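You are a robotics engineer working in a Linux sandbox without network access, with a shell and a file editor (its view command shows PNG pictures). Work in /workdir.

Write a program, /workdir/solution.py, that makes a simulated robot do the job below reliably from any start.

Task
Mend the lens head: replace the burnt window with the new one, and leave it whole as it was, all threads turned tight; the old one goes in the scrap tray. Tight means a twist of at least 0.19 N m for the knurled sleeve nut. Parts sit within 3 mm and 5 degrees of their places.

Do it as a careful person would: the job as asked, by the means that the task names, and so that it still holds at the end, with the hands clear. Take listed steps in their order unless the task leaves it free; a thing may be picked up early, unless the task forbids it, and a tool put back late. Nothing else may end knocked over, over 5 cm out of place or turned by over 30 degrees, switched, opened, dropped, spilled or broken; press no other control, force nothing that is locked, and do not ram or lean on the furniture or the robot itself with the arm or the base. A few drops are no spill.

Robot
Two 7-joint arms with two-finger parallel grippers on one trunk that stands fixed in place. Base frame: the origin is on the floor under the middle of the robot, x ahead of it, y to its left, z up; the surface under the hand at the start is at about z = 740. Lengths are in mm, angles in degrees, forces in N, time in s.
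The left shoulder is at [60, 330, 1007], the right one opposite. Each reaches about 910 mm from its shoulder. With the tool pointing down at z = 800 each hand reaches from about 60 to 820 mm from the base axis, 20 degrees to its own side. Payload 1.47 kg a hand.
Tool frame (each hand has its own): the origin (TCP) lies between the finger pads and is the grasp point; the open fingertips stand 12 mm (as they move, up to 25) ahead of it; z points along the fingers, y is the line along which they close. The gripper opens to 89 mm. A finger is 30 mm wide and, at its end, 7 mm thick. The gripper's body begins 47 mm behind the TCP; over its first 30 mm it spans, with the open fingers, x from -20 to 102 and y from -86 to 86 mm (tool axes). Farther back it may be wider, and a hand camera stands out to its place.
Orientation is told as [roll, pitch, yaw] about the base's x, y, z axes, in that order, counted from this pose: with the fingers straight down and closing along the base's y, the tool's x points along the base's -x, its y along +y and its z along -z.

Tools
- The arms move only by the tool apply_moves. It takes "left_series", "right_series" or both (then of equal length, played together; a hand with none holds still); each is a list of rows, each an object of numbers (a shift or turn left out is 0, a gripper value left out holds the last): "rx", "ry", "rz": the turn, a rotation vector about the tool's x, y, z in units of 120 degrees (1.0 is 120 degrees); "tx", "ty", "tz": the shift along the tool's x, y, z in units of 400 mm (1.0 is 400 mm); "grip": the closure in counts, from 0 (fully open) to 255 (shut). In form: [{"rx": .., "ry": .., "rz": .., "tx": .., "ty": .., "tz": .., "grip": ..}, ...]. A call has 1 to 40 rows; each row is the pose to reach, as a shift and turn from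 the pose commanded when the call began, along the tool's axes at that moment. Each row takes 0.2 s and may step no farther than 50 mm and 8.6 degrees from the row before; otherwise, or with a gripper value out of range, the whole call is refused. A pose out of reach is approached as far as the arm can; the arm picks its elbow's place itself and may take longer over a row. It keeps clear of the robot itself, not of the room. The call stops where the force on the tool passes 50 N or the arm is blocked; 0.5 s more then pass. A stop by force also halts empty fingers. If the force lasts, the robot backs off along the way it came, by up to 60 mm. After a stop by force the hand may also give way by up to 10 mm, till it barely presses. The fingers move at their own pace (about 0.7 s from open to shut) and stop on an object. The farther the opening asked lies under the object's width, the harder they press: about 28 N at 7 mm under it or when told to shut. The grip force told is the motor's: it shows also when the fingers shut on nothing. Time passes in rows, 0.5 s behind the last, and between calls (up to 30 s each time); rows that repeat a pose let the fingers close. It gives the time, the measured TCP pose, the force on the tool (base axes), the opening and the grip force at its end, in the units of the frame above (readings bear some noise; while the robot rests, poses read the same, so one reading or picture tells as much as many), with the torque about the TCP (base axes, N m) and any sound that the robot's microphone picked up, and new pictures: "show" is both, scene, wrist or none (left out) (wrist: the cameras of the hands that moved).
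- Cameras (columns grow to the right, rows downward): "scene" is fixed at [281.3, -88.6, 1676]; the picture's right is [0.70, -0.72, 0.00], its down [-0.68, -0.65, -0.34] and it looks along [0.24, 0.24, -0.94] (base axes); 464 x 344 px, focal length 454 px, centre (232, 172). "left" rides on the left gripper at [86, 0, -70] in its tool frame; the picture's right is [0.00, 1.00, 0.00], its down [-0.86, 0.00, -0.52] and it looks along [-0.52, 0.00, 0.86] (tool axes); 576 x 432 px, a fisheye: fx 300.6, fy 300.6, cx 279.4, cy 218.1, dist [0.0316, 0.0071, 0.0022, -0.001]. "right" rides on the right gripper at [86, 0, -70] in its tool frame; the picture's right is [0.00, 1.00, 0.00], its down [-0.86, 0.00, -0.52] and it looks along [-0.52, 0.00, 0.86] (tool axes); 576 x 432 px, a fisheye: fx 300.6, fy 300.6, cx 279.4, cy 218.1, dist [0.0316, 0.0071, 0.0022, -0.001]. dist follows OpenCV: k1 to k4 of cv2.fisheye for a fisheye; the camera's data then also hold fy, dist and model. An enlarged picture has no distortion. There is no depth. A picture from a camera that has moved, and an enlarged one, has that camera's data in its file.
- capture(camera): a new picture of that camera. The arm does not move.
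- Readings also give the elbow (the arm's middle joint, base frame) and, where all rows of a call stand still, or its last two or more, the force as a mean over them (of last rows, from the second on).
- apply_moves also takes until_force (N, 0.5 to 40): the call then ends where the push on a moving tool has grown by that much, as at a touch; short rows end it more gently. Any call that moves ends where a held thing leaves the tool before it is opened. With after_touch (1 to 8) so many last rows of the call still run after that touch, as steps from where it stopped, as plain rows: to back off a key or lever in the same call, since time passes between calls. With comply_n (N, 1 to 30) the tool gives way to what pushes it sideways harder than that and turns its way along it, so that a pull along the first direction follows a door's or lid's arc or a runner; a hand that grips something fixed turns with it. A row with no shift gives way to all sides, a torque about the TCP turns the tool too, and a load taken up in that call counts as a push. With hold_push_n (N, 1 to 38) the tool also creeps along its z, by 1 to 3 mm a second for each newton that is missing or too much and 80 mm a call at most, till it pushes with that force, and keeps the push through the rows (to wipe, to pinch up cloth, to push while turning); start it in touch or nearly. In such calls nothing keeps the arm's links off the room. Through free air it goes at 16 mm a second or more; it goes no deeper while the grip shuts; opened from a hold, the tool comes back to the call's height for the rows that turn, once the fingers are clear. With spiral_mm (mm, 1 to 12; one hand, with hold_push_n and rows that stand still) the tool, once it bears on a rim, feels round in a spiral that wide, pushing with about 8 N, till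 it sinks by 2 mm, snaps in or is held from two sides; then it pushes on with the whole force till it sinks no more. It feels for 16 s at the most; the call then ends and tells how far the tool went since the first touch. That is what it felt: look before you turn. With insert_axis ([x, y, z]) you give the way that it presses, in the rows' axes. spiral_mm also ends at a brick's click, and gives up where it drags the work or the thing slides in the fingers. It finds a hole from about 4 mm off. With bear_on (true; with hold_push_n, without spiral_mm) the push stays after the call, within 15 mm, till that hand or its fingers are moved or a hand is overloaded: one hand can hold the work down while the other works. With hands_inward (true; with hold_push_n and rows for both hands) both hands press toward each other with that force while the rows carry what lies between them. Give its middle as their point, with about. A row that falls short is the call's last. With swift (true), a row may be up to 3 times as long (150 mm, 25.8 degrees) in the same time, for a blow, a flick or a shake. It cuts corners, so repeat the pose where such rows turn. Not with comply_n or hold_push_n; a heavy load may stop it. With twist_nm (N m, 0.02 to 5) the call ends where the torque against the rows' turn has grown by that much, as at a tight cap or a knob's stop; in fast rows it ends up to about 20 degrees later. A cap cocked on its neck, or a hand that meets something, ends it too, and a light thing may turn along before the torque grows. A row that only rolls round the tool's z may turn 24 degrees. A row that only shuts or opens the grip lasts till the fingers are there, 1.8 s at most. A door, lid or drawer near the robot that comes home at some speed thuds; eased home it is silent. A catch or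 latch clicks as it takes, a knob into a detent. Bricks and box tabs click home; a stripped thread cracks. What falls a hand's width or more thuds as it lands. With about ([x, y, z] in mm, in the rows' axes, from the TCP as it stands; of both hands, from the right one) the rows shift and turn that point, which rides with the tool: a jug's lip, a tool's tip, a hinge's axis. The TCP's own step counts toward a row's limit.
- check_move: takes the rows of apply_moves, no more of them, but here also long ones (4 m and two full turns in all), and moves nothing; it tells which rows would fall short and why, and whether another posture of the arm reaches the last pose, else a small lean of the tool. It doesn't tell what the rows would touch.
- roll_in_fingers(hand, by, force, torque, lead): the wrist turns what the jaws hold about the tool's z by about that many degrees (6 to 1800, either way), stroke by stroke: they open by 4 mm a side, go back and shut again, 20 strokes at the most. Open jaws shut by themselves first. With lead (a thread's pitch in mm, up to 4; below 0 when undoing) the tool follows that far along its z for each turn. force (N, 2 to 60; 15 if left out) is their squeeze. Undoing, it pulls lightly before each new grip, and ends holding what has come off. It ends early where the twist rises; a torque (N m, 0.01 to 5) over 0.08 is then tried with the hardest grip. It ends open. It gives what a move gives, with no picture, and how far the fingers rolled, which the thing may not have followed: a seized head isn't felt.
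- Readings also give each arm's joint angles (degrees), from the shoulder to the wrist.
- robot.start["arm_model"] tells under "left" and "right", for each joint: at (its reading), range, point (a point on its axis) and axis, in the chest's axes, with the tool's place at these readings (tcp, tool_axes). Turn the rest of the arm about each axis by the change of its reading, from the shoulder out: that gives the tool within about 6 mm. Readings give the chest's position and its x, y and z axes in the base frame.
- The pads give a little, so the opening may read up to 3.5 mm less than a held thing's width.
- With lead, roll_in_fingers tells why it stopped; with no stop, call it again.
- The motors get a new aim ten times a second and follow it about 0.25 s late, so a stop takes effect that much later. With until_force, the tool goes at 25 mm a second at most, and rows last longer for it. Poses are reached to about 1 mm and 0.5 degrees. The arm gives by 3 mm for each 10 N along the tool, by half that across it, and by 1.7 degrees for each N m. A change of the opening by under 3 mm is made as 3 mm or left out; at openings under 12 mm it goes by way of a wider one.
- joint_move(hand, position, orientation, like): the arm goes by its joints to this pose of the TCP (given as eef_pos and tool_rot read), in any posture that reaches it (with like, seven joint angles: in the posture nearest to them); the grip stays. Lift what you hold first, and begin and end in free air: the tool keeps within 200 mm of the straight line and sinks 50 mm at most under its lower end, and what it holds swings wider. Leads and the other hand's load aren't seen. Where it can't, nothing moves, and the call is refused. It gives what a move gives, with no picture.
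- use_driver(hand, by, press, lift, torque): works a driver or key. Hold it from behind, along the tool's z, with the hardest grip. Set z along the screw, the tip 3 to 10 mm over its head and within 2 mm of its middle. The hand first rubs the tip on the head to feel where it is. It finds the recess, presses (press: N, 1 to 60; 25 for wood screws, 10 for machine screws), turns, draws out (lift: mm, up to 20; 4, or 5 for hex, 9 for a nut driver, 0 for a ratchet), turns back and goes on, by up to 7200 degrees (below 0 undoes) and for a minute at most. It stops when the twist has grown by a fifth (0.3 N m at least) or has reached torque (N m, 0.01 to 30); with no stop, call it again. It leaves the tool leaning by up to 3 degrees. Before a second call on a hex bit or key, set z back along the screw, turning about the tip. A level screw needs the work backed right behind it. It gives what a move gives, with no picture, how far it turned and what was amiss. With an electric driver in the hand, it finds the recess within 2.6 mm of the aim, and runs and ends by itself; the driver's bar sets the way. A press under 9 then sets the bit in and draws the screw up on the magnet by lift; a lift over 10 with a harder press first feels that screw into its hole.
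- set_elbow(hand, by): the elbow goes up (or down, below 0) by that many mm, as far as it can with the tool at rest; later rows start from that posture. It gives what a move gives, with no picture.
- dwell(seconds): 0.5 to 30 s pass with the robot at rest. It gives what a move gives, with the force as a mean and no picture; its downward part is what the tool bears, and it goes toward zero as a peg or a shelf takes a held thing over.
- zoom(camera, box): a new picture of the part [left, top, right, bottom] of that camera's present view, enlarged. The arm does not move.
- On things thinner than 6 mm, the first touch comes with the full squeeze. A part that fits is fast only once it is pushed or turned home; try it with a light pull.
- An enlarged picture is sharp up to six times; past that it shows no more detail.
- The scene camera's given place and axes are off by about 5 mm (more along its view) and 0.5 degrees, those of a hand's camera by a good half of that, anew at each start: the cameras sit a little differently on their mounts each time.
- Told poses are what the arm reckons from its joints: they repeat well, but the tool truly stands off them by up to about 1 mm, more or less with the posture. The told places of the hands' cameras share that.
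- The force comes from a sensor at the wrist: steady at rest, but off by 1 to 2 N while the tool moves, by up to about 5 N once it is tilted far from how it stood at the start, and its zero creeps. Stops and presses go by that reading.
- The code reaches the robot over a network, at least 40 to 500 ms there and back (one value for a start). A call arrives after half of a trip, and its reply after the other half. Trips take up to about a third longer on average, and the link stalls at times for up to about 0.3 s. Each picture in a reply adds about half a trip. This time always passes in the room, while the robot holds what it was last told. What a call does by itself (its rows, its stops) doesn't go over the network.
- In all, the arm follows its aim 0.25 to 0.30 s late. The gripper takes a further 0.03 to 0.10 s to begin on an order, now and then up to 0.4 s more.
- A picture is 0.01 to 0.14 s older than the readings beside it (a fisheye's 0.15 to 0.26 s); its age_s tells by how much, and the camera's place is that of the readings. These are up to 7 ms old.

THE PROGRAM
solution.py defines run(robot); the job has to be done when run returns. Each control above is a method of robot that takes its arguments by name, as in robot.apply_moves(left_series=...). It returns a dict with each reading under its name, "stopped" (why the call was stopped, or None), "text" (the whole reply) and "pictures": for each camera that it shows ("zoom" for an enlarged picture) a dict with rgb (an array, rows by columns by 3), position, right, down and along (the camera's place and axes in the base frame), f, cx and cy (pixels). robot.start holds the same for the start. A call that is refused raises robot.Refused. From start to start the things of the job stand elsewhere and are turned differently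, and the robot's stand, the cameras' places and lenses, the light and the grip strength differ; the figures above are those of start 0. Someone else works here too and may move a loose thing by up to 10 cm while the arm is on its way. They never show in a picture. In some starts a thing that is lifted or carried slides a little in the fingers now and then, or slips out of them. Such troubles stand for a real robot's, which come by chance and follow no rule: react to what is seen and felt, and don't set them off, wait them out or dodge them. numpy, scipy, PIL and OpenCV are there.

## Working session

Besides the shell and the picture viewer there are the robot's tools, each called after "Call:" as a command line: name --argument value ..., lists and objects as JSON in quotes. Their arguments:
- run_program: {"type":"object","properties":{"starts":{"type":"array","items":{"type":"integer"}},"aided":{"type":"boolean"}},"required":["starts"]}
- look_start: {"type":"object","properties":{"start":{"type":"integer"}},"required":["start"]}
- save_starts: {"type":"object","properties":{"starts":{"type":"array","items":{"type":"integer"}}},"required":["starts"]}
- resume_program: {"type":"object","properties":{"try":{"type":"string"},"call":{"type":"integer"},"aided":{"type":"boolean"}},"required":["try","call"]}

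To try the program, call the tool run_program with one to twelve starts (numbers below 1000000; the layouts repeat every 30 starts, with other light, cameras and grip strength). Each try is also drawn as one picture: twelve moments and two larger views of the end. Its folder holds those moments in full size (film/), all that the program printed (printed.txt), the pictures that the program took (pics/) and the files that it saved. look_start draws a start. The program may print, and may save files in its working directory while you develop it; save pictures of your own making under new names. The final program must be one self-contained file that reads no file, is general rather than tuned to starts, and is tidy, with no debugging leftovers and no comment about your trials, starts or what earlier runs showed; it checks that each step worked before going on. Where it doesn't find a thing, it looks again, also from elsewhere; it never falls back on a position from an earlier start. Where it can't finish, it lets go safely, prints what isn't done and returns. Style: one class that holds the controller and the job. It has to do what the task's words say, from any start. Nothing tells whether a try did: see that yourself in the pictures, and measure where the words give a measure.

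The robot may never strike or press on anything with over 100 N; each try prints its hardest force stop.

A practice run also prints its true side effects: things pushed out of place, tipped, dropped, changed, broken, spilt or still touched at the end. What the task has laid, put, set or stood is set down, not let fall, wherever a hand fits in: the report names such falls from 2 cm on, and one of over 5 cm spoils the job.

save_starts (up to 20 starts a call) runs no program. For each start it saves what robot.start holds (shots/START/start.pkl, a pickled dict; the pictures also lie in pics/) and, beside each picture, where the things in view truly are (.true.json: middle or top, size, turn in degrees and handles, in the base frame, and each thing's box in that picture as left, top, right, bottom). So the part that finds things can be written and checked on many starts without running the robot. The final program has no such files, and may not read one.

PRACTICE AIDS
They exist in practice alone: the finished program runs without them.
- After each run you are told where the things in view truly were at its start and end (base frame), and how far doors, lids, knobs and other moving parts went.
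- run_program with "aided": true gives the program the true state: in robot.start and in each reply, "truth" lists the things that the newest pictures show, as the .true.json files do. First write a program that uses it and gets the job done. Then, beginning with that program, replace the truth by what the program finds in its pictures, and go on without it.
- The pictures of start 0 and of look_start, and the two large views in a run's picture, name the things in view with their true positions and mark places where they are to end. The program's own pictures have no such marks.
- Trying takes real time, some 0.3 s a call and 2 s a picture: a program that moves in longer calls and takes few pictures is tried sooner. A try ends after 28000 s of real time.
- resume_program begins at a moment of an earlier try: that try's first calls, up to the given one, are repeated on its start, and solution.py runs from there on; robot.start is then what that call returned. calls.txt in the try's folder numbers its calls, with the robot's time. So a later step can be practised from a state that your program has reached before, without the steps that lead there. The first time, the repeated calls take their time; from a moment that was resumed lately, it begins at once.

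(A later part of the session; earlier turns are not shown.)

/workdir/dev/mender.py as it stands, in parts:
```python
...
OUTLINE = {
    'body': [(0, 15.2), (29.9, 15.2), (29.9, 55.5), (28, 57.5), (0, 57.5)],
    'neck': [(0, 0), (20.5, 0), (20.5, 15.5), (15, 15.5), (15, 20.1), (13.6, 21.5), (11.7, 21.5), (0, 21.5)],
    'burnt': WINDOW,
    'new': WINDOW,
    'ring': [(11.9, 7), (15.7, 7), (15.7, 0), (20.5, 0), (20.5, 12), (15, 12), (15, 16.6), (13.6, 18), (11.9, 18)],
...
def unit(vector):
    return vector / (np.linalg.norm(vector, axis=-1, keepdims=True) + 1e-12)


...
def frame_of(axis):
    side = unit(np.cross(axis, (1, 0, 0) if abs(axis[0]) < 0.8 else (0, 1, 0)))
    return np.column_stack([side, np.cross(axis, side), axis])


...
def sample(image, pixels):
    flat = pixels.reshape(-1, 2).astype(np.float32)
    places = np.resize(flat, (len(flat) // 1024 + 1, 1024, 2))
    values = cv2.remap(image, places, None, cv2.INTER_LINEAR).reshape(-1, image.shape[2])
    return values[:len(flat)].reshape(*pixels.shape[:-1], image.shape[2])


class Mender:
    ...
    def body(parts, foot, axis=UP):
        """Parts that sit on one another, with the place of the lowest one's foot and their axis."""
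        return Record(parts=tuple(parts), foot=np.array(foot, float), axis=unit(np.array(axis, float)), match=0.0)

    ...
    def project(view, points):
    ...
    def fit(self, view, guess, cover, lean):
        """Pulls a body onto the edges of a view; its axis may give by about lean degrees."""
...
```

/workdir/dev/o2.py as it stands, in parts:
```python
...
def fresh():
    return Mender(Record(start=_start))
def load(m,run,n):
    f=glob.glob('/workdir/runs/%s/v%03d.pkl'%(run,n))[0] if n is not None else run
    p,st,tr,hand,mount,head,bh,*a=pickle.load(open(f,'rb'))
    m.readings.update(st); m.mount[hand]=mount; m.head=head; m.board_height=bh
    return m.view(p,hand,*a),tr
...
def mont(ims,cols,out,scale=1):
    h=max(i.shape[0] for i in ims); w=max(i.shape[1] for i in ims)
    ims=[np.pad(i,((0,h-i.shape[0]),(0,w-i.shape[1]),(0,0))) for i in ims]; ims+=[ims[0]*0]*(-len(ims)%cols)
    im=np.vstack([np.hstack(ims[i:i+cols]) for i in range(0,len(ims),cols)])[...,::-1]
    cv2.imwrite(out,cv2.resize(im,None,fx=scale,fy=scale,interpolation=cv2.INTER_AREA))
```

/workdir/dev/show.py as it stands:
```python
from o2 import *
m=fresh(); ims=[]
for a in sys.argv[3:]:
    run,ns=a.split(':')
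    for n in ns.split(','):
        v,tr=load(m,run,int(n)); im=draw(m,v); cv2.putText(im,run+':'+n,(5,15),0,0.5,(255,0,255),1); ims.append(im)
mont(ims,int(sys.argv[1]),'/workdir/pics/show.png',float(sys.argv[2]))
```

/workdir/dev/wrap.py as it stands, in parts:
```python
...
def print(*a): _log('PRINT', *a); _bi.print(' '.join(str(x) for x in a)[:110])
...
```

View /workdir/pics/show.png

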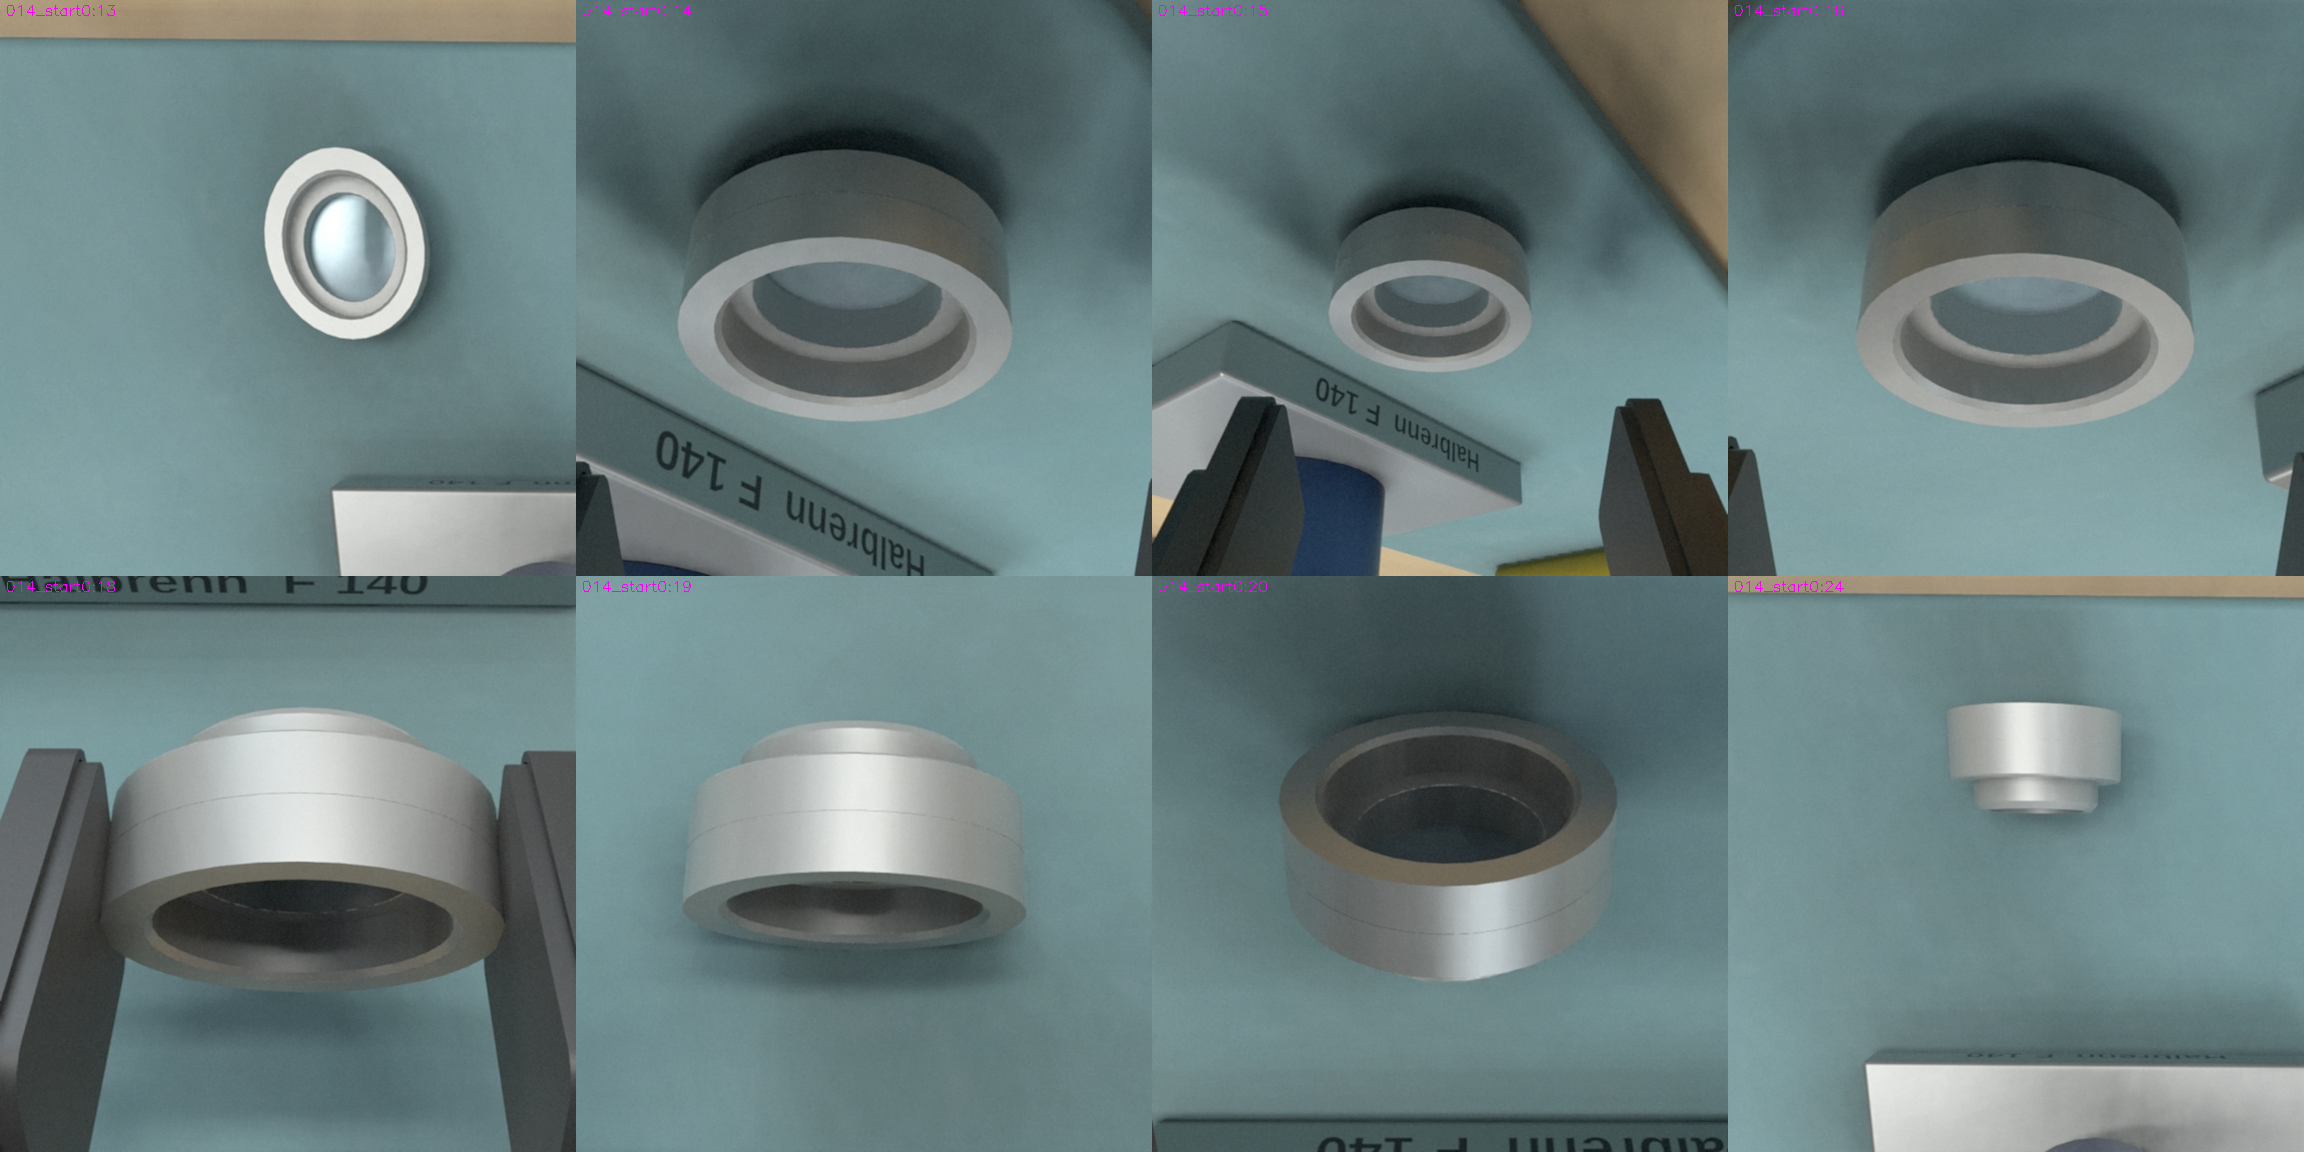

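```bash
cd /workdir/dev; cat > t8.py <<'EOF'
from o2 import *
import mender
m=fresh()
def body_from_log(run,n):
    import re
    for l in open('/workdir/runs/%s/log.txt'%run):
        k=re.search(r'recognise view%d <(\S+) \[(.*?)\] tilt (\S+) hd (\S+)'%n,l)
        if k:
            t,h=np.radians(float(k[3])),np.radians(float(k[4])); b=m.body(k[1].split('+'),[float(x) for x in k[2].split()],[np.sin(t)*np.cos(h),np.sin(t)*np.sin(h),np.cos(t)])
    return b
def rzmap(v,b,rs,zs,mask):
    # edge agreement of each circle, best third of the circle
    fr=frame_of(b.axis); a=np.linspace(0,2*np.pi,120,endpoint=False); out=np.zeros((len(zs),len(rs)))
    T=np.column_stack([-np.sin(a),np.cos(a),0*a])@fr.T
    for i,z in enumerate(zs):
        for j,r in enumerate(rs):
            P=np.column_stack([r*np.cos(a),r*np.sin(a),z+0*a])@fr.T+b.foot
            p=m.project(v,P); n=unit(m.project(v,P+.3*T)-p)[:,::-1]*(1,-1)
            g=np.linalg.norm(sample(v.shade,p+n*.8)-sample(v.shade,p-n*.8),axis=1)
            out[i,j]=np.sort(np.minimum(g,0.12))[-70:].mean()
    return out
if __name__=='__main__':
    run=sys.argv[1]; ims=[]
    for n in map(int,sys.argv[2].split(',')):
        v,tr=load(m,run,n); b=m.fit(v,body_from_log(run,n),(),5); print(n,b)
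        rs=np.arange(2,29,.1); zs=np.arange(-2,float(sys.argv[3]),.2)
        o=rzmap(v,b,rs,zs,None); im=cv2.resize((255*o/o.max()).astype(np.uint8)[::-1],None,fx=2,fy=4); im=np.dstack([im]*3).copy()
        for r,z in OUTLINE[b.parts[0]]: cv2.circle(im,(int((r-2)*20),int(im.shape[0]-(z+2)*20)),3,(255,0,0),1)
        ims.append(im)
    mont(ims,3,'/workdir/pics/show.png')
EOF
python t8.py 014_start0 13,15,16,17,18,20 20
```

```text
13 namespace(parts=('new',), foot=array([406.7, -20.7, 773. ]), axis=array([-0.1, -0.1, -1. ]), match=0.986867076409068)
15 namespace(parts=('new',), foot=array([408.6, -23.4, 771.1]), axis=array([-0.,  0., -1.]), match=0.8641014645337367)
16 namespace(parts=('new',), foot=array([408.2, -22.9, 770.8]), axis=array([-0.,  0., -1.]), match=0.8568330948615848)
17 namespace(parts=('new',), foot=array([408.2, -23.1, 770.7]), axis=array([-0.,  0., -1.]), match=0.8555506337972235)
18 namespace(parts=('new',), foot=array([389.4,  12.6, 804.9]), axis=array([ 1., -0.,  0.]), match=0.6905113900072547)
20 namespace(parts=('new',), foot=array([389.1,  16.2, 772.5]), axis=array([ 1., -0., -0.]), match=0.7865377571747322)
```

View /workdir/pics/show.png

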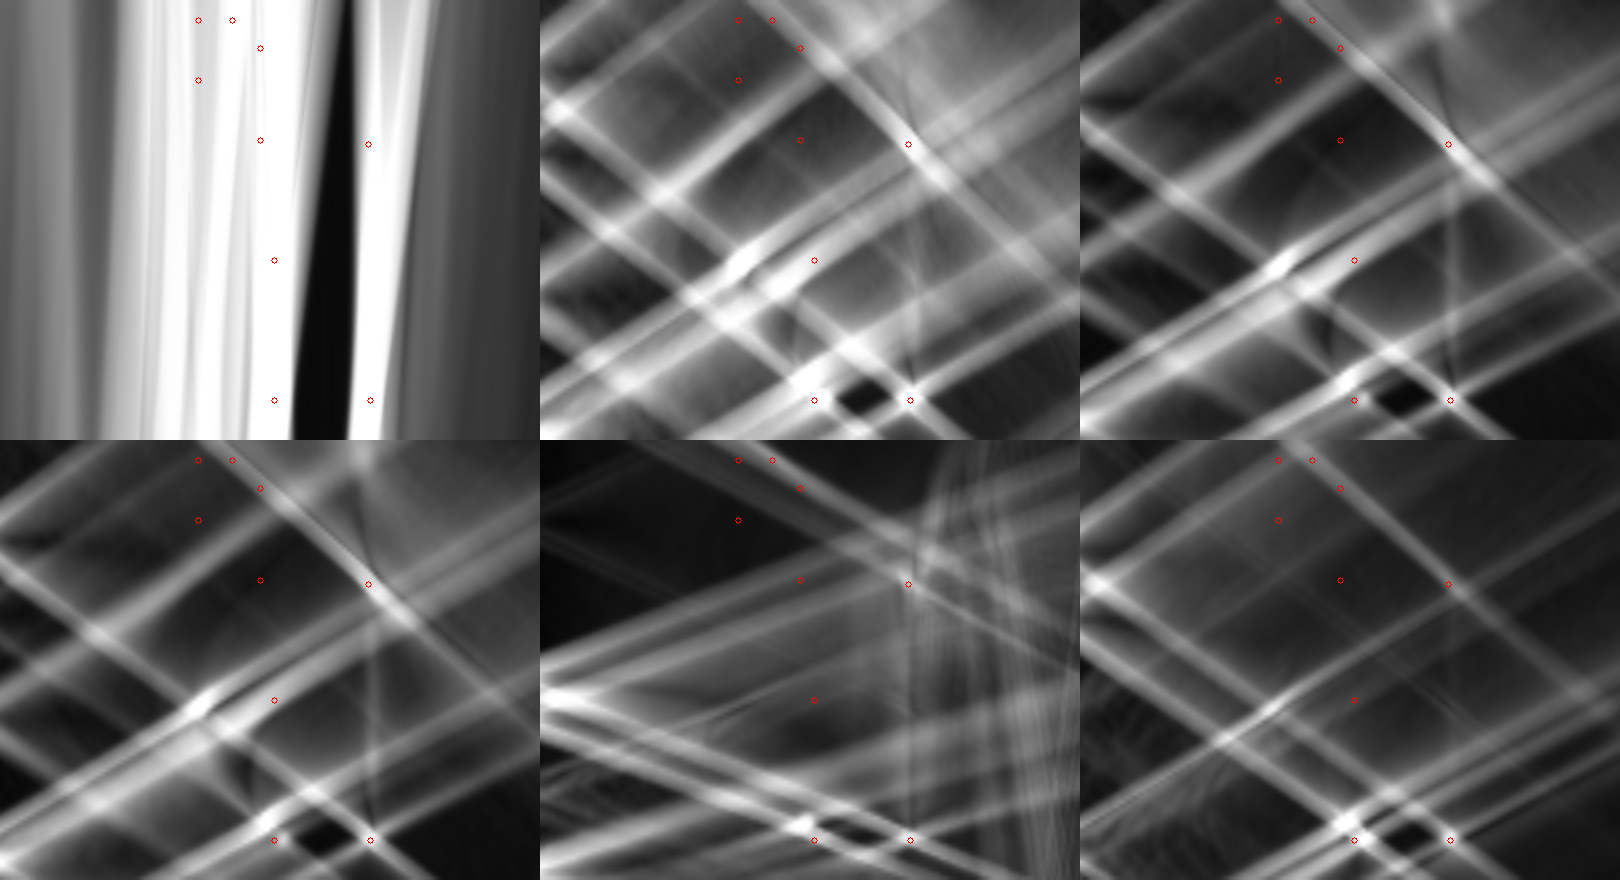

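```bash
cd /workdir/runs; for s in 1 2 5 6 7 8; do echo == $s; grep -E 'recognise view.*truetilt ([6-9][0-9]|1[0-9][0-9])' 014_start$s/log.txt | grep -E 'm 0\.[5-9]' | sed 's/^ *//' | cut -c11-150 | awk 'NR<=14'; done
```

```text
== 1
view15 <nut [467.9  33.3 803.5] tilt 11.8 hd 140 m 0.56 err [78.9 33.6 49.5] truetilt 90> colour False least 0.58
view18 <nut [410.9  -5.  780.7] tilt 97.0 hd 166 m 0.72 err [ 1.4 -1.8 -1.4] truetilt 90> colour True least 0.58
view21 <nut [467.7  30.6 797.4] tilt 12.8 hd 134 m 0.66 err [78.8 31.6 43.2] truetilt 90> colour False least 0.58
view23 <nut [391.9  27.4 778.2] tilt 89.8 hd -104 m 0.84 err [ 0.6 -0.3 -0.7] truetilt 90> colour True least 0.58
view25 <nut [392.   27.9 778. ] tilt 89.9 hd -104 m 0.86 err [ 0.7  0.2 -0.9] truetilt 90> colour True least 0.42
view26 <nut [391.9  27.8 778. ] tilt 89.8 hd -104 m 0.85 err [ 0.6  0.1 -0.9] truetilt 90> colour True least 0.42
view27 <nut [372.9  48.3 813.7] tilt 90.5 hd -134 m 0.68 err [ 1.2 -0.  -0.5] truetilt 90> colour True least 0.42
view29 <nut [348.8  73.3 782.3] tilt 93.9 hd -132 m 0.70 err [0.6 1.5 2.6] truetilt 90> colour True least 0.58
view30 <nut [348.3  71.  778.7] tilt 90.0 hd -135 m 0.85 err [-0.8 -0.1  0.7] truetilt 90> colour True least 0.42
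view31 <nut [348.3  71.  778.8] tilt 90.0 hd -135 m 0.84 err [-0.7 -0.   0.8] truetilt 90> colour True least 0.42
view32 <nut [348.3  71.  778.7] tilt 89.9 hd -135 m 0.85 err [-0.8 -0.   0.7] truetilt 90> colour True least 0.42
== 2
view26 <nozzle [465.2 -67.4 832.1] tilt 2.0 hd 148 m 0.63 err [163.7 128.9  95.1] truetilt 117> colour False least 0.58
view26 <ring [465.4 -69.4 825.9] tilt 1.1 hd -89 m 0.80 err [ 83.4 171.4  73.9] truetilt 180> colour False least 0.58
view32 <ring [ 380.5 -241.3  770. ] tilt 179.9 hd 75 m 0.95 err [-1.5 -0.2  0. ] truetilt 180> colour True least 0.58
view36 <nozzle [ 293.2 -180.8  762.2] tilt 116.8 hd -67 m 0.76 err [-1.5  0.5 -0.9] truetilt 117> colour True least 0.58
view37 <ring [ 381.3 -242.   769.7] tilt 179.8 hd 8 m 0.92 err [-0.7 -1.  -0.3] truetilt 180> colour True least 0.42
view38 <ring [ 381.2 -241.9  769.8] tilt 179.8 hd 4 m 0.92 err [-0.8 -0.9 -0.2] truetilt 180> colour True least 0.42
view39 <ring [343.9  31.3 806. ] tilt 89.5 hd -15 m 0.81 err [-0.4 -1.1  0. ] truetilt 90> colour True least 0.42
view40 <ring [348.   39.9 771.7] tilt 89.9 hd -15 m 0.92 err [-0.3 -0.4 -0.3] truetilt 90> colour True least 0.42
view44 <nozzle [464.2 -69.7 831.4] tilt 12.3 hd 115 m 0.63 err [161.5 129.8  94. ] truetilt 117> colour False least 0.58
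view44 <ring [465.4 -70.1 825.5] tilt 0.7 hd -53 m 0.81 err [ 108.5 -108.2   62.5] truetilt 90> colour False least 0.58
view47 <nozzle [ 292.7 -181.4  761.7] tilt 116.6 hd -67 m 0.71 err [-1.9 -0.2 -1.3] truetilt 117> colour True least 0.58
view48 <ring [346.3  40.4 771. ] tilt 90.1 hd -15 m 0.76 err [-2.   0.1 -1. ] truetilt 90> colour True least 0.58
view50 <nozzle [463.8 -67.9 831.2] tilt 3.7 hd 95 m 0.64 err [162.7 129.2  94.1] truetilt 117> colour False least 0.58
view50 <ring [464.3 -69.2 825.7] tilt 0.9 hd -67 m 0.80 err [ 107.4 -107.3   62.7] truetilt 90> colour False least 0.58
== 5
view21 <nozzle [413.6  29.7 829.6] tilt 11.7 hd 141 m 0.58 err [-24.3 125.   80.2] truetilt 117> colour False least 0.58
view21 <ring [413.9  29.4 825.3] tilt 0.8 hd -57 m 0.72 err [-94.1 168.3  77.3] truetilt 144> colour False least 0.58
view25 <nozzle [ 436.2 -107.6  776.3] tilt 117.4 hd 108 m 0.76 err [-3.7  0.6  1. ] truetilt 117> colour True least 0.58
view25 <ring+nozzle [ 440.3 -118.6  779.1] tilt 116.4 hd 108 m 0.51 err [-70.2  28.1  18.1] truetilt 144> colour False least 0.58
view31 <ring [ 553.2 -166.4  737.4] tilt 92.2 hd 76 m 0.61 err [ 47.4 -18.7 -20. ] truetilt 144> colour False least 0.58
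view34 <ring [ 497.4 -120.8  762.3] tilt 90.9 hd -32 m 0.55 err [-3.  13.5  5.2] truetilt 144> colour True least 0.58
view35 <ring [ 497.1 -120.5  762.4] tilt 91.4 hd -31 m 0.55 err [-3.2 13.8  5.2] truetilt 144> colour True least 0.58
view36 <ring [ 524.6 -146.5  760.2] tilt 111.9 hd 153 m 0.53 err [ 9.2 -3.6 -0.1] truetilt 144> colour True least 0.58
view42 <ring [ 531.8 -155.3  793.2] tilt 106.6 hd 49 m 0.65 err [29.4 -9.7 33.6] truetilt 144> colour False least 0.58
view47 <nozzle [ 437.5 -109.1  773.9] tilt 116.6 hd 108 m 0.68 err [-2.4 -0.8 -1.2] truetilt 117> colour True least 0.42
view48 <nozzle [ 437.5 -109.1  773.8] tilt 116.4 hd 108 m 0.63 err [-2.4 -0.7 -1.3] truetilt 117> colour True least 0.67
view49 <nozzle [ 437.5 -109.3  773.7] tilt 116.5 hd 108 m 0.68 err [-2.5 -1.  -1.3] truetilt 117> colour True least 0.42
view50 <nozzle [317.7 -81.7 807.9] tilt 116.4 hd 132 m 0.77 err [-2.2 -0.8 -1.1] truetilt 116> colour True least 0.42
view51 <nozzle [317.2 -82.6 773.6] tilt 116.4 hd 128 m 0.68 err [-1.7 -0.9 -1.4] truetilt 117> colour True least 0.42
== 6
view22 <nut [454.1 -42.5 779. ] tilt 90.0 hd -101 m 0.81 err [-1.7  0.4 -0. ] truetilt 90> colour True least 0.58
view23 <nut [454.5 -42.7 778.7] tilt 89.7 hd -101 m 0.68 err [-1.4  0.3 -0.2] truetilt 90> colour True least 0.42
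view24 <nut [454.5 -42.6 778.8] tilt 89.7 hd -101 m 0.69 err [-1.4  0.3 -0.1] truetilt 90> colour True least 0.42
view31 <nut [564.2 -18.8 799.9] tilt 13.8 hd 134 m 0.58 err [ 268.  -112.5  797.6] truetilt 90> colour False least 0.58
view36 <nut [463.6   9.  770.9] tilt 81.0 hd -0 m 0.53 err [196.8 -89.1 747.9] truetilt 90> colour False least 0.58
view41 <nut [564.8 159.7 792.8] tilt 70.8 hd -0 m 0.54 err [296.9  61.7 774.2] truetilt 90> colour False least 0.58
view44 <nut [ 584.2 -113.5  772.1] tilt 68.7 hd -0 m 0.52 err [ 315.9 -211.5  754.4] truetilt 90> colour False least 0.58
view52 <nut [473.7 225.2 794.9] tilt 88.5 hd -0 m 0.62 err [207.2 127.2 768.6] truetilt 90> colour False least 0.58
view65 <nut [648.3 143.8 772.6] tilt 92.4 hd 180 m 0.52 err [330.8  45.9 744.5] truetilt 90> colour False least 0.58
view77 <nut [564.4 247.8 789.5] tilt 99.8 hd 180 m 0.52 err [247.3 149.9 758.2] truetilt 90> colour False least 0.58
view80 <nut [563.4 206.6 807. ] tilt 101.3 hd -179 m 0.64 err [246.4 108.4 775. ] truetilt 90> colour False least 0.58
view89 <nut [463.8  13.6 769.1] tilt 80.9 hd -0 m 0.54 err [197.  -84.5 746.1] truetilt 90> colour False least 0.58
view92 <nut [573.8 182.  766.2] tilt 70.7 hd -0 m 0.52 err [305.9  83.9 747.7] truetilt 90> colour False least 0.58
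view95 <nut [ 584.5 -113.   771.1] tilt 68.5 hd -0 m 0.53 err [ 316.2 -211.1  753.5] truetilt 90> colour False least 0.58
== 7
view46 <burnt [ 517.  -119.7  813. ] tilt 1.3 hd -57 m 0.92 err [124.2 144.1  61.5] truetilt 180> colour False least 0.58
view57 <burnt [ 392.5 -262.4  770.6] tilt 179.5 hd 105 m 0.89 err [-0.5  1.6  0.1] truetilt 180> colour True least 0.58
view69 <burnt [ 394.  -264.9  770.8] tilt 179.4 hd 89 m 0.87 err [ 1.  -0.8  0.3] truetilt 180> colour True least 0.42
view70 <burnt [ 394.  -264.8  771.1] tilt 179.4 hd 86 m 0.87 err [ 1.  -0.7  0.6] truetilt 180> colour True least 0.42
== 8
view26 <nozzle [516.4 -70.9 831.2] tilt 10.2 hd 174 m 0.65 err [109.3 123.5  81.9] truetilt 117> colour False least 0.58
view30 <nozzle [ 390.4 -188.7  774.8] tilt 116.6 hd -32 m 0.79 err [ 0.1 -3.1 -0.2] truetilt 117> colour True least 0.58
view37 <nozzle [ 390.4 -188.3  774.5] tilt 116.5 hd -32 m 0.87 err [ 0.1 -2.7 -0.6] truetilt 117> colour True least 0.42
view38 <nozzle [ 390.3 -188.3  774.4] tilt 116.5 hd -32 m 0.87 err [ 0.  -2.7 -0.6] truetilt 117> colour True least 0.42
```

```bash
cd /workdir/dev; python show.py 5 0.7 014_start1:18,25,27,30 014_start6:23 014_start2:32,37,39,40,36 014_start5:34,36,47,50,51 014_start7:57,69 014_start8:37 014_start3:17,18
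```

```text
(no output)
```

View /workdir/pics/show.png

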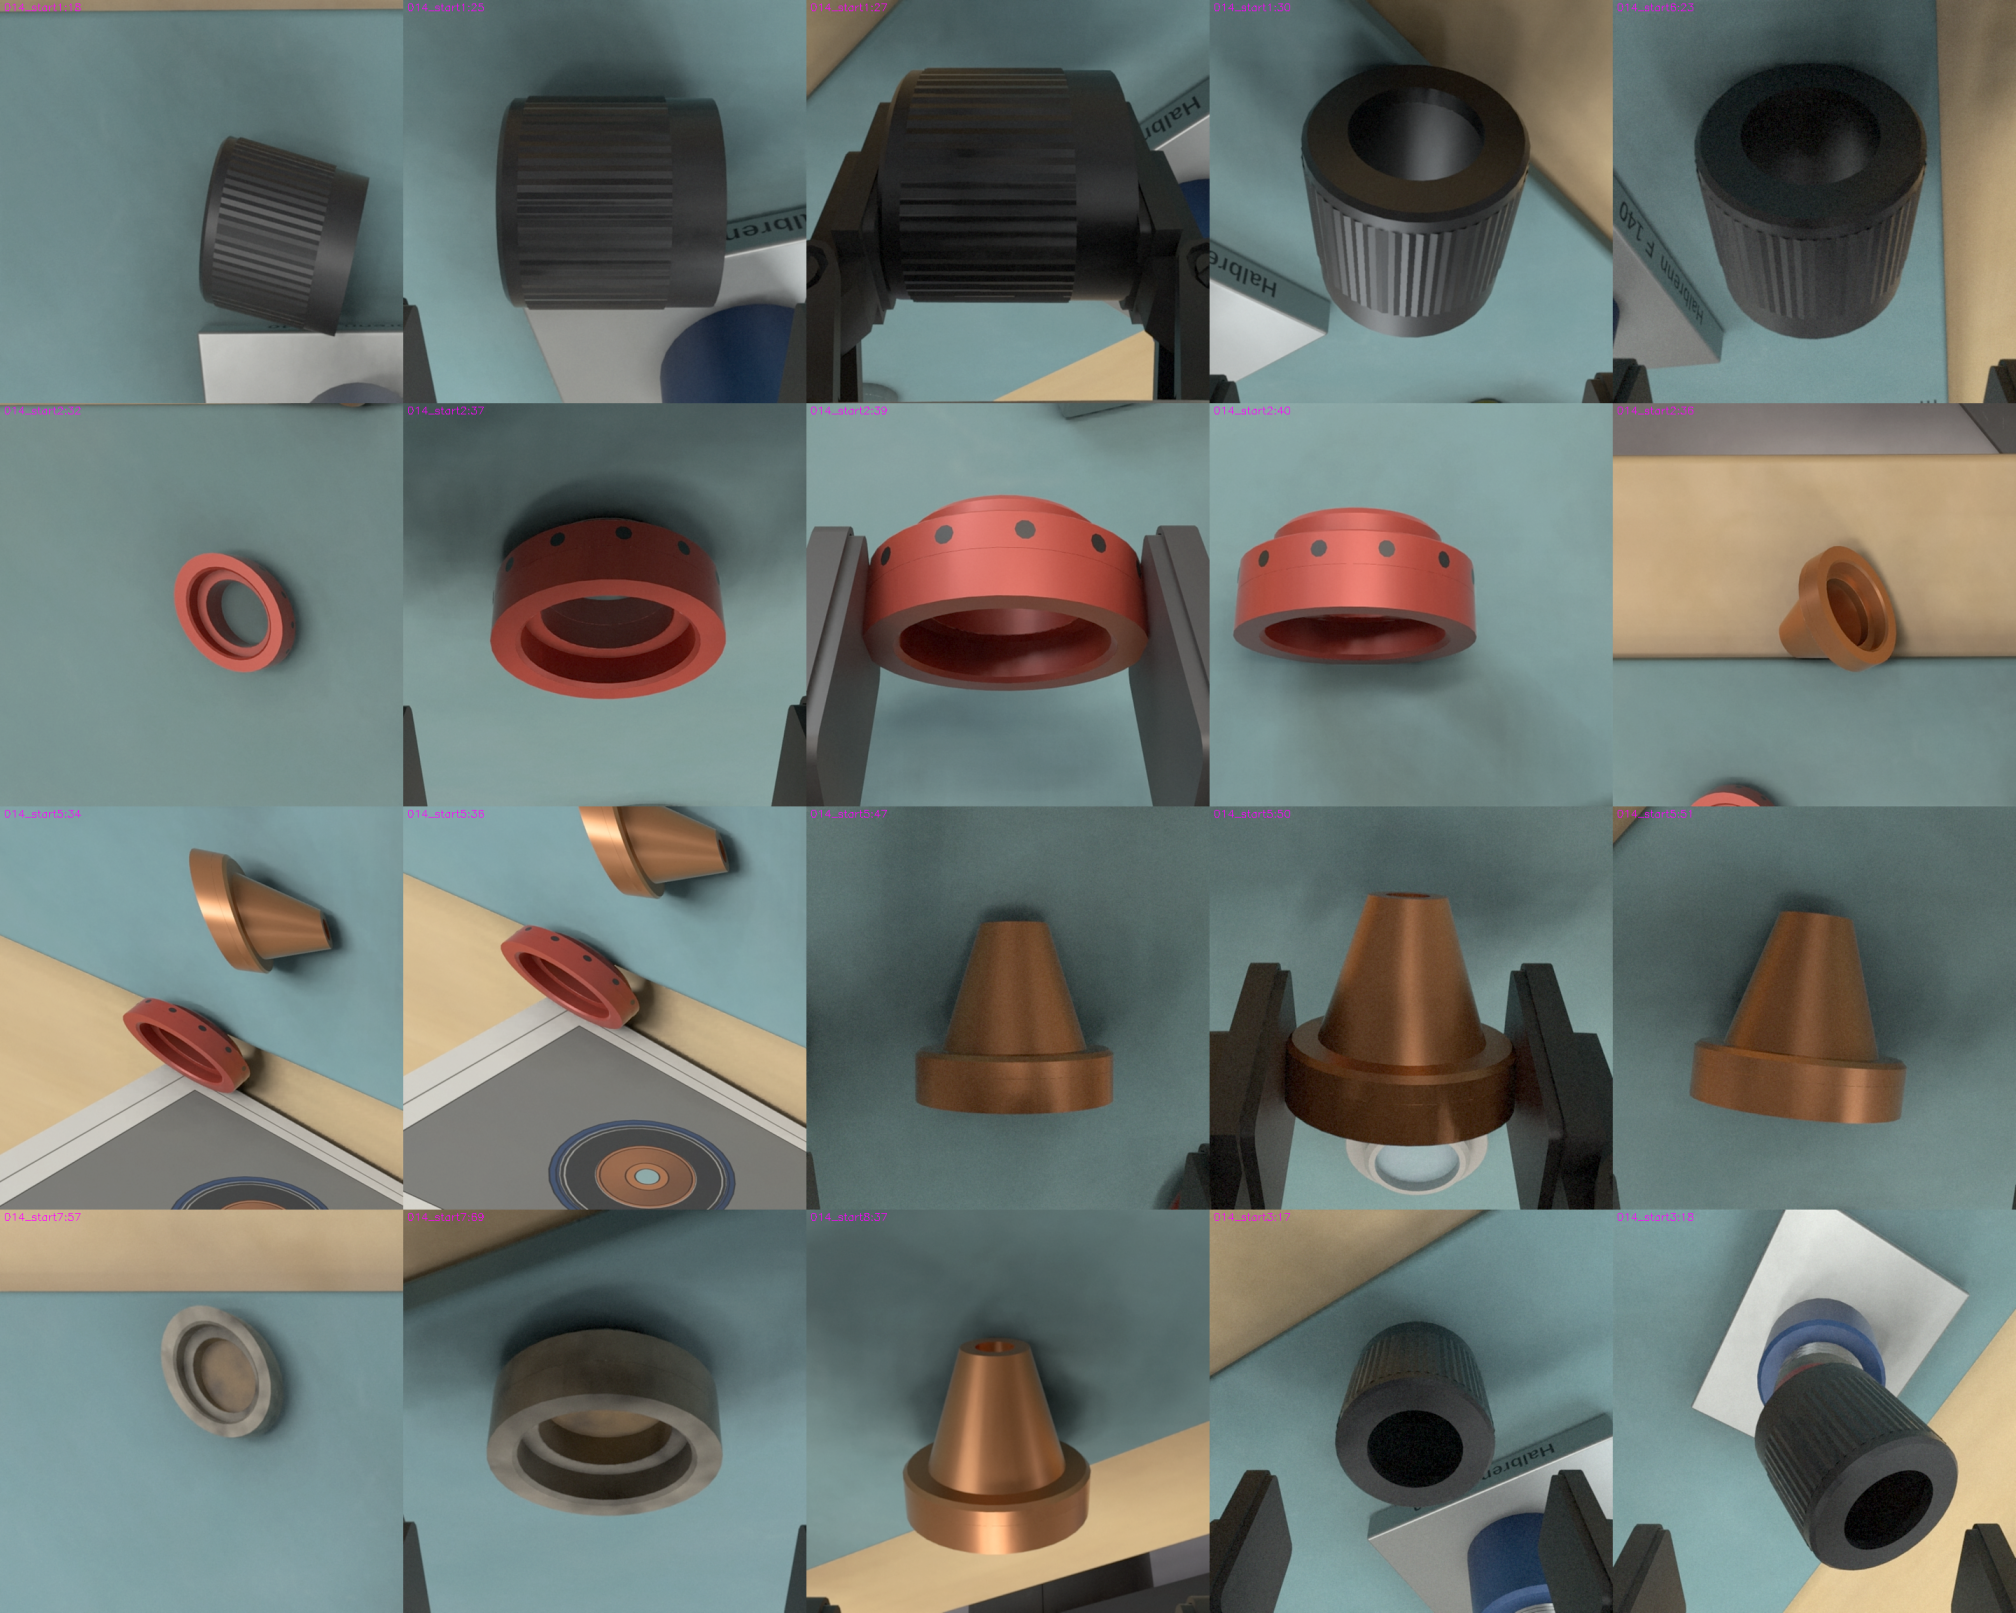

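```bash
cd /workdir/runs; ls 014_start5 | grep -v pkl; sed -n '72,112p' 014_start5/log.txt | cut -c1-250; echo; sed -n '425,445p' 014_start5/log.txt | cut -c1-250; echo; sed -n '412,430p' 014_start7/log.txt | cut -c1-250
```

```text
calls.txt
film
film.png
log.txt
pics
printed.txt
solution.py
  #47 82.3 r 13  [416.1, 29.5, 858.4] [0.3, -0.5, 19.5] F [2.8, -0.8, 2.2] Tz -0.03 gap 52.0 J7 -150.4 el 1278  
  #48 83.5 r 1 g68 [415.0, 29.5, 857.1] [-0.2, -0.4, 19.6] F [0.1, -0.1, 0.2] Tz 0.0 gap 64.8 J7 -149.9 el 1277  
  #49 86.9 r 13  [414.7, 29.9, 857.0] [-0.6, -0.3, 79.7] F [0.1, 0.2, 0.1] Tz 0.01 gap 64.8 J7 140.8 el 1277  
  #50 88.7 r 1 g255 [416.4, 29.2, 857.8] [-0.5, -0.4, 79.7] F [4.9, 1.6, 0.0] Tz 0.01 gap 52.0 J7 140.5 el 1277  
  #51 92.3 r 13  [415.3, 29.3, 859.0] [0.3, -0.6, 19.8] F [3.8, 0.5, 0.1] Tz 0.0 gap 52.0 J7 -150.8 el 1278  nut [416  30 847] t1
  > draw_off (right, <nut [414.7  29.2 820.6] tilt 0.0 hd 0 m 0.00>)
    #52 93.9 r 4  [414.7, 29.2, 866.3] [0.3, -0.4, 19.6] F [0.1, 0.0, -1.3] Tz 0.0 gap 52.0 J7 -150.9 el 1280  nut [415  30 854] t1
  < draw_off  = True cpu 0.0
  > park (right)
      < reaches (right, [300.6  29.5 790.2], R(yaw -30 pitch 0.0)) = True cpu 0.0
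    < free_place (right, 0) = ([300.   30.  751.4], R(yaw -30 pitch 0.0)) cpu 0.1
    #54 96.1 r 5  [415.0, 30.2, 938.7] [0.3, -0.4, 19.6] F [0.2, 0.0, -1.2] Tz 0.0 gap 52.0 J7 -152.3 el 1290  nut [415  31 926] t1
    #55 97.5 r 3  [414.8, 29.5, 938.1] [0.3, -0.4, -29.9] F [0.1, 0.0, -1.1] Tz 0.01 gap 52.0 J7 -102.7 el 1290  nut [415  29 926] t1
    #56 99.7 r 7  [300.3, 29.8, 938.6] [0.0, 0.0, -29.9] F [0.3, 0.0, -1.2] Tz 0.0 gap 52.0 J7 -95.5 el 1303  nut [301  30 926] t0
    #57 102.3 r 7  [300.2, 29.1, 827.0] [0.0, 0.0, -30.0] F [0.0, -1.1, 2.2] Tz 0.01 gap 0.0 J7 -91.3 el 1293 ['stopped in row 7 (right hand): the held thing left the tool; the commanded pose is now the'] nut [302  30 777] t0
PRINT Taking stock again: the right hand was stopped: stopped in row 7 (right hand): the held thing left the tool; the commanded pose is now the measured one
> empty_hand ()
  #58 103.5 r 1 g212 [300.3, 30.0, 828.0] [0.0, 0.0, -30.0] F [0.4, -0.1, 2.6] Tz 0.01 gap 14.8 J7 -91.2 el 1293  
  #59 106.0 r 8  [300.4, 29.5, 950.4] [0.0, -0.1, -30.0] F [0.1, 0.0, -0.1] Tz 0.0 gap 14.8 J7 -95.6 el 1304  
  #60 107.6 r 1 g54 [300.3, 29.6, 950.2] [0.0, -0.1, -30.0] F [0.1, -0.1, -0.1] Tz 0.0 gap 70.0 J7 -95.6 el 1304  
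> take_stock ()
  > inspect (right)
    #61 109.4 r 5  [414.7, 29.5, 946.8] [-0.4, -0.1, -59.8] F [0.2, -0.2, 0.2] Tz 0.0 gap 70.0 J7 -73.0 el 1289  
    recognise view11 <body [414.5  28.7 749.5] tilt 0.0 hd 31 m 0.98 err [-2.5 -1.3 -2.5] truetilt 0> colour True least 0.58
      recognise view11 <nut [420.3  28.6 790. ] tilt 15.3 hd 147 m 0.54 err [112.7   2.3  38. ] truetilt 0> colour True least 0.58
      recognise view11 <nozzle [413.6  29.  848.8] tilt 0.1 hd -105 m 0.82 err [-2.4 -1.  -1.2] truetilt 0> colour True least 0.58
    < uppermost (view11) = <nozzle [413.6  29.  848.8] tilt 0.1 hd -105 m 0.82 err [-2.4 -1.  -1.2] truetilt 0> cpu 0.9
  stack ('body', 'neck', 'burnt', 'ring', 'nozzle') askew None head [414.1  29.2 751.4] loose (<new [ 370.6 -126.7  749.9] tilt 0.1 hd -21 m 0.90 err [-2.4 -0.7 -2.1] truetilt 0>) plate 90
  > survey ((nut, new))
    #63 112.2 r 3  [414.9, 29.9, 947.1] [0.3, 0.0, -0.1] F [0.1, -0.3, 0.0] Tz 0.0 gap 70.0 J7 -132.4 el 1290  
    #64 113.5 r 3  [404.3, 29.7, 1021.7] [-0.2, 0.0, -0.2] F [0.5, 0.1, 0.2] Tz 0.0 gap 70.0 J7 -132.3 el 1296  
    < map_tray (view12) = True cpu 0.2
    tray namespace(floor=array([421.5, 273. , 755.4]), yaw=np.float64(90.0)) [427.0, 275.0, 766.0]
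    > spot (right, view12, new, <new [ 370.6 -126.7  749.9] tilt 0.1 hd -21 m 0.90 err [-2.4 -0.7 -2.1] truetilt 0>)
      < likely_places (view12, new) = ([ 366.  -135.   751.4], [297.   12.  751.4], [285.   45.  751.4], [378.  -27.  751.4], [378.   84.  751.4] ..) cpu 0.3
      > identify (view13, new, [ 370.6 -126.7  759.4], 751.4, (<body+neck+burnt+ring+nozzle [414.1  29.2 751.4] tilt 0.0 hd 0 m 0.00>))
        recognise view13 <new [ 370.4 -126.5  750.7] tilt 0.1 hd -48 m 0.90 err [-2.5 -0.6 -1.3] truetilt 0> colour True least 0.58
      < identify  = <new [ 370.4 -126.5  750.7] tilt 0.1 hd -48 m 0.90 err [-2.5 -0.6 -1.3] truetilt 0> cpu 0.8
    > spot (right, view12, nut, None)
      < likely_places (view12, nut) = ([297.   24.  751.4], [330.   12.  751.4], [285.   57.  751.4], [324.   48.  751.4], [378.  231.  751.4] ..) cpu 0.3
      > identify (view14, nut, [297.   24.  751.4], 751.4, (<body+neck+burnt+ring+nozzle [414.1  29.2 751.4] tilt 0.0 hd 0 m 0.00>, <new [ 370.4 -126.5  750.7] tilt 0.1 hd -48 m 0.90 err [-2.5 -0.6 -1.3] truetilt 0>))

    < line_up  = (grasp(yaw -45 pitch 0->0 end False open 57 cost 64), <nozzle [320.5 -79.9 773.6] tilt 116.3 hd 135 m 0.70 err [-1.8 -1.4 -1.4] truetilt 117>) cpu 0.3
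    > close_in (right, <nozzle [320.5 -79.9 773.6] tilt 116.3 hd 135 m 0.70 err [-1.8 -1.4 -1.4] truetilt 117>, grasp(yaw -45 pitch 0->0 end False open 57 cost 64))
      #230 332.0 r 12  [318.0, -76.7, 783.4] [-0.2, -0.1, -45.9] F [0.5, -0.1, 0.3] Tz 0.0 gap 55.3 J7 -88.0 el 1299  
      #231 333.9 r 1 g255 [318.2, -76.5, 783.8] [-0.1, -0.1, -45.9] F [0.8, 0.0, 0.1] Tz -0.01 gap 39.6 J7 -88.0 el 1299  
    > draw_off (right, <nozzle [320.5 -79.9 773.6] tilt 116.3 hd 135 m 0.70 err [-1.8 -0.4 -0.4] truetilt 116>)
      #232 335.6 r 4  [318.1, -77.0, 791.8] [-0.2, -0.1, -45.9] F [0.7, 0.0, -0.9] Tz -0.01 gap 39.6 J7 -89.5 el 1299  nozzle [311 -69 774] t116
    < draw_off  = True cpu 0.0
  < pick  = grasp(yaw -45 pitch 0->0 end False open 57 cost 64) cpu 0.3
  > park (right, 0)
      < reaches (right, [318.1 -77.  784.2], R(yaw -45 pitch 0.0)) = True cpu 0.0
    < free_place (right, 0) = ([309.  -69.  751.4], R(yaw -45 pitch 0.0)) cpu 0.1
    #234 337.5 r 3  [317.7, -76.7, 818.4] [0.0, -0.1, -44.8] F [0.5, -0.2, 0.3] Tz -0.01 gap 0.0 J7 -94.3 el 1303 ['stopped in row 3 (right hand): the held thing left the tool; the commanded pose is now the'] nozzle [309 -70 770] t179
PRINT Taking stock again: the right hand was stopped: stopped in row 3 (right hand): the held thing left the tool; the commanded pose is now the measured one
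> empty_hand ()
  #235 338.7 r 1 g212 [317.7, -76.7, 818.5] [0.0, -0.2, -44.8] F [0.5, -0.1, -0.1] Tz -0.01 gap 14.8 J7 -94.3 el 1303  
  #236 341.1 r 8  [317.8, -77.1, 951.6] [0.0, -0.2, -44.8] F [0.7, -0.1, -0.1] Tz -0.01 gap 14.8 J7 -99.9 el 1296  
  #237 342.5 r 1 g54 [317.8, -77.0, 951.4] [0.0, -0.2, -44.8] F [0.5, -0.2, 0.0] Tz -0.01 gap 70.0 J7 -99.9 el 1296  
> take_stock ()
  > inspect (right)
    #238 344.3 r 5  [414.9, 29.3, 946.3] [0.0, -0.2, -75.1] F [0.4, -0.2, -0.1] Tz -0.01 gap 70.0 J7 -55.1 el 1289  
    recognise view66 <body [414.4  28.9 751.4] tilt 0.0 hd 114 m 0.88 err [-2.6 -1.1 -0.6] truetilt 0> colour True least 0.58

    > draw_off (right, <burnt [ 394.  -264.8  771.1] tilt 179.4 hd 86 m 0.87 err [ 1.  -0.7 -0.4] truetilt 180>)
      #210 385.9 r 4  [387.3, -261.7, 790.5] [-0.1, -25.1, -24.7] F [0.0, 0.3, -0.3] Tz -0.02 gap 40.3 J7 -73.4 el 1303  burnt [ 393 -264  769] t180
    < draw_off  = True cpu 0.0
  < pick  = grasp(yaw -25 pitch -25->65 end False open 57 cost 5) cpu 0.6
  > park (right, 65)
      < reaches (right, [ 387.3 -218.6  779.3], R(yaw -165 pitch 65.0)) = False cpu 0.0
      < reaches (right, [ 392.9 -228.2  779.3], R(yaw -135 pitch 65.0)) = True cpu 0.0
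    < free_place (right, 65) = ([ 408.  -213.   751.6], R(yaw -135 pitch 65.0)) cpu 0.1
    #213 389.0 r 5  [387.5, -261.0, 876.1] [-0.1, -25.1, -24.7] F [-0.1, 0.5, -0.2] Tz -0.03 gap 40.3 J7 -111.3 el 1287  burnt [ 393 -264  855] t180
    #214 391.1 r 5  [387.8, -261.8, 876.1] [0.3, 0.3, -24.7] F [-0.3, 0.3, -0.3] Tz -0.01 gap 40.3 J7 -139.3 el 1301  burnt [ 384 -260  854] t155
    #215 393.1 r 5  [387.6, -262.3, 875.8] [-0.2, 0.2, -135.6] F [-0.3, 0.2, 0.2] Tz -0.01 gap 30.1 J7 -34.1 el 1300 ['heard: thud', 'stopped in row 5 (right hand): the held thing left the tool; the commanded pose is now the'] burnt [ 417 -316  761] 
PRINT Taking stock again: the right hand was stopped: stopped in row 5 (right hand): the held thing left the tool; the commanded pose is now the measured one
> empty_hand ()
  #216 395.1 r 5  [387.9, -262.4, 951.5] [-0.2, 0.3, -135.6] F [-0.4, 0.2, 0.3] Tz 0.0 gap 0.0 J7 -34.2 el 1294  
  #217 397.0 r 1 g54 [387.9, -262.4, 951.3] [-0.2, 0.2, -135.5] F [-0.4, 0.2, 0.4] Tz -0.01 gap 69.7 J7 -34.2 el 1294  
> take_stock ()
  > inspect (right)
    #218 398.6 r 3  [387.8, -262.6, 952.0] [0.2, 0.5, -75.0] F [-0.1, 0.3, 0.5] Tz 0.0 gap 69.7 J7 -90.5 el 1293  
    #219 401.0 r 6  [517.7, -120.0, 945.6] [-0.1, -0.1, -74.8] F [0.0, 0.2, 0.2] Tz 0.0 gap 69.7 J7 -80.5 el 1290  
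```

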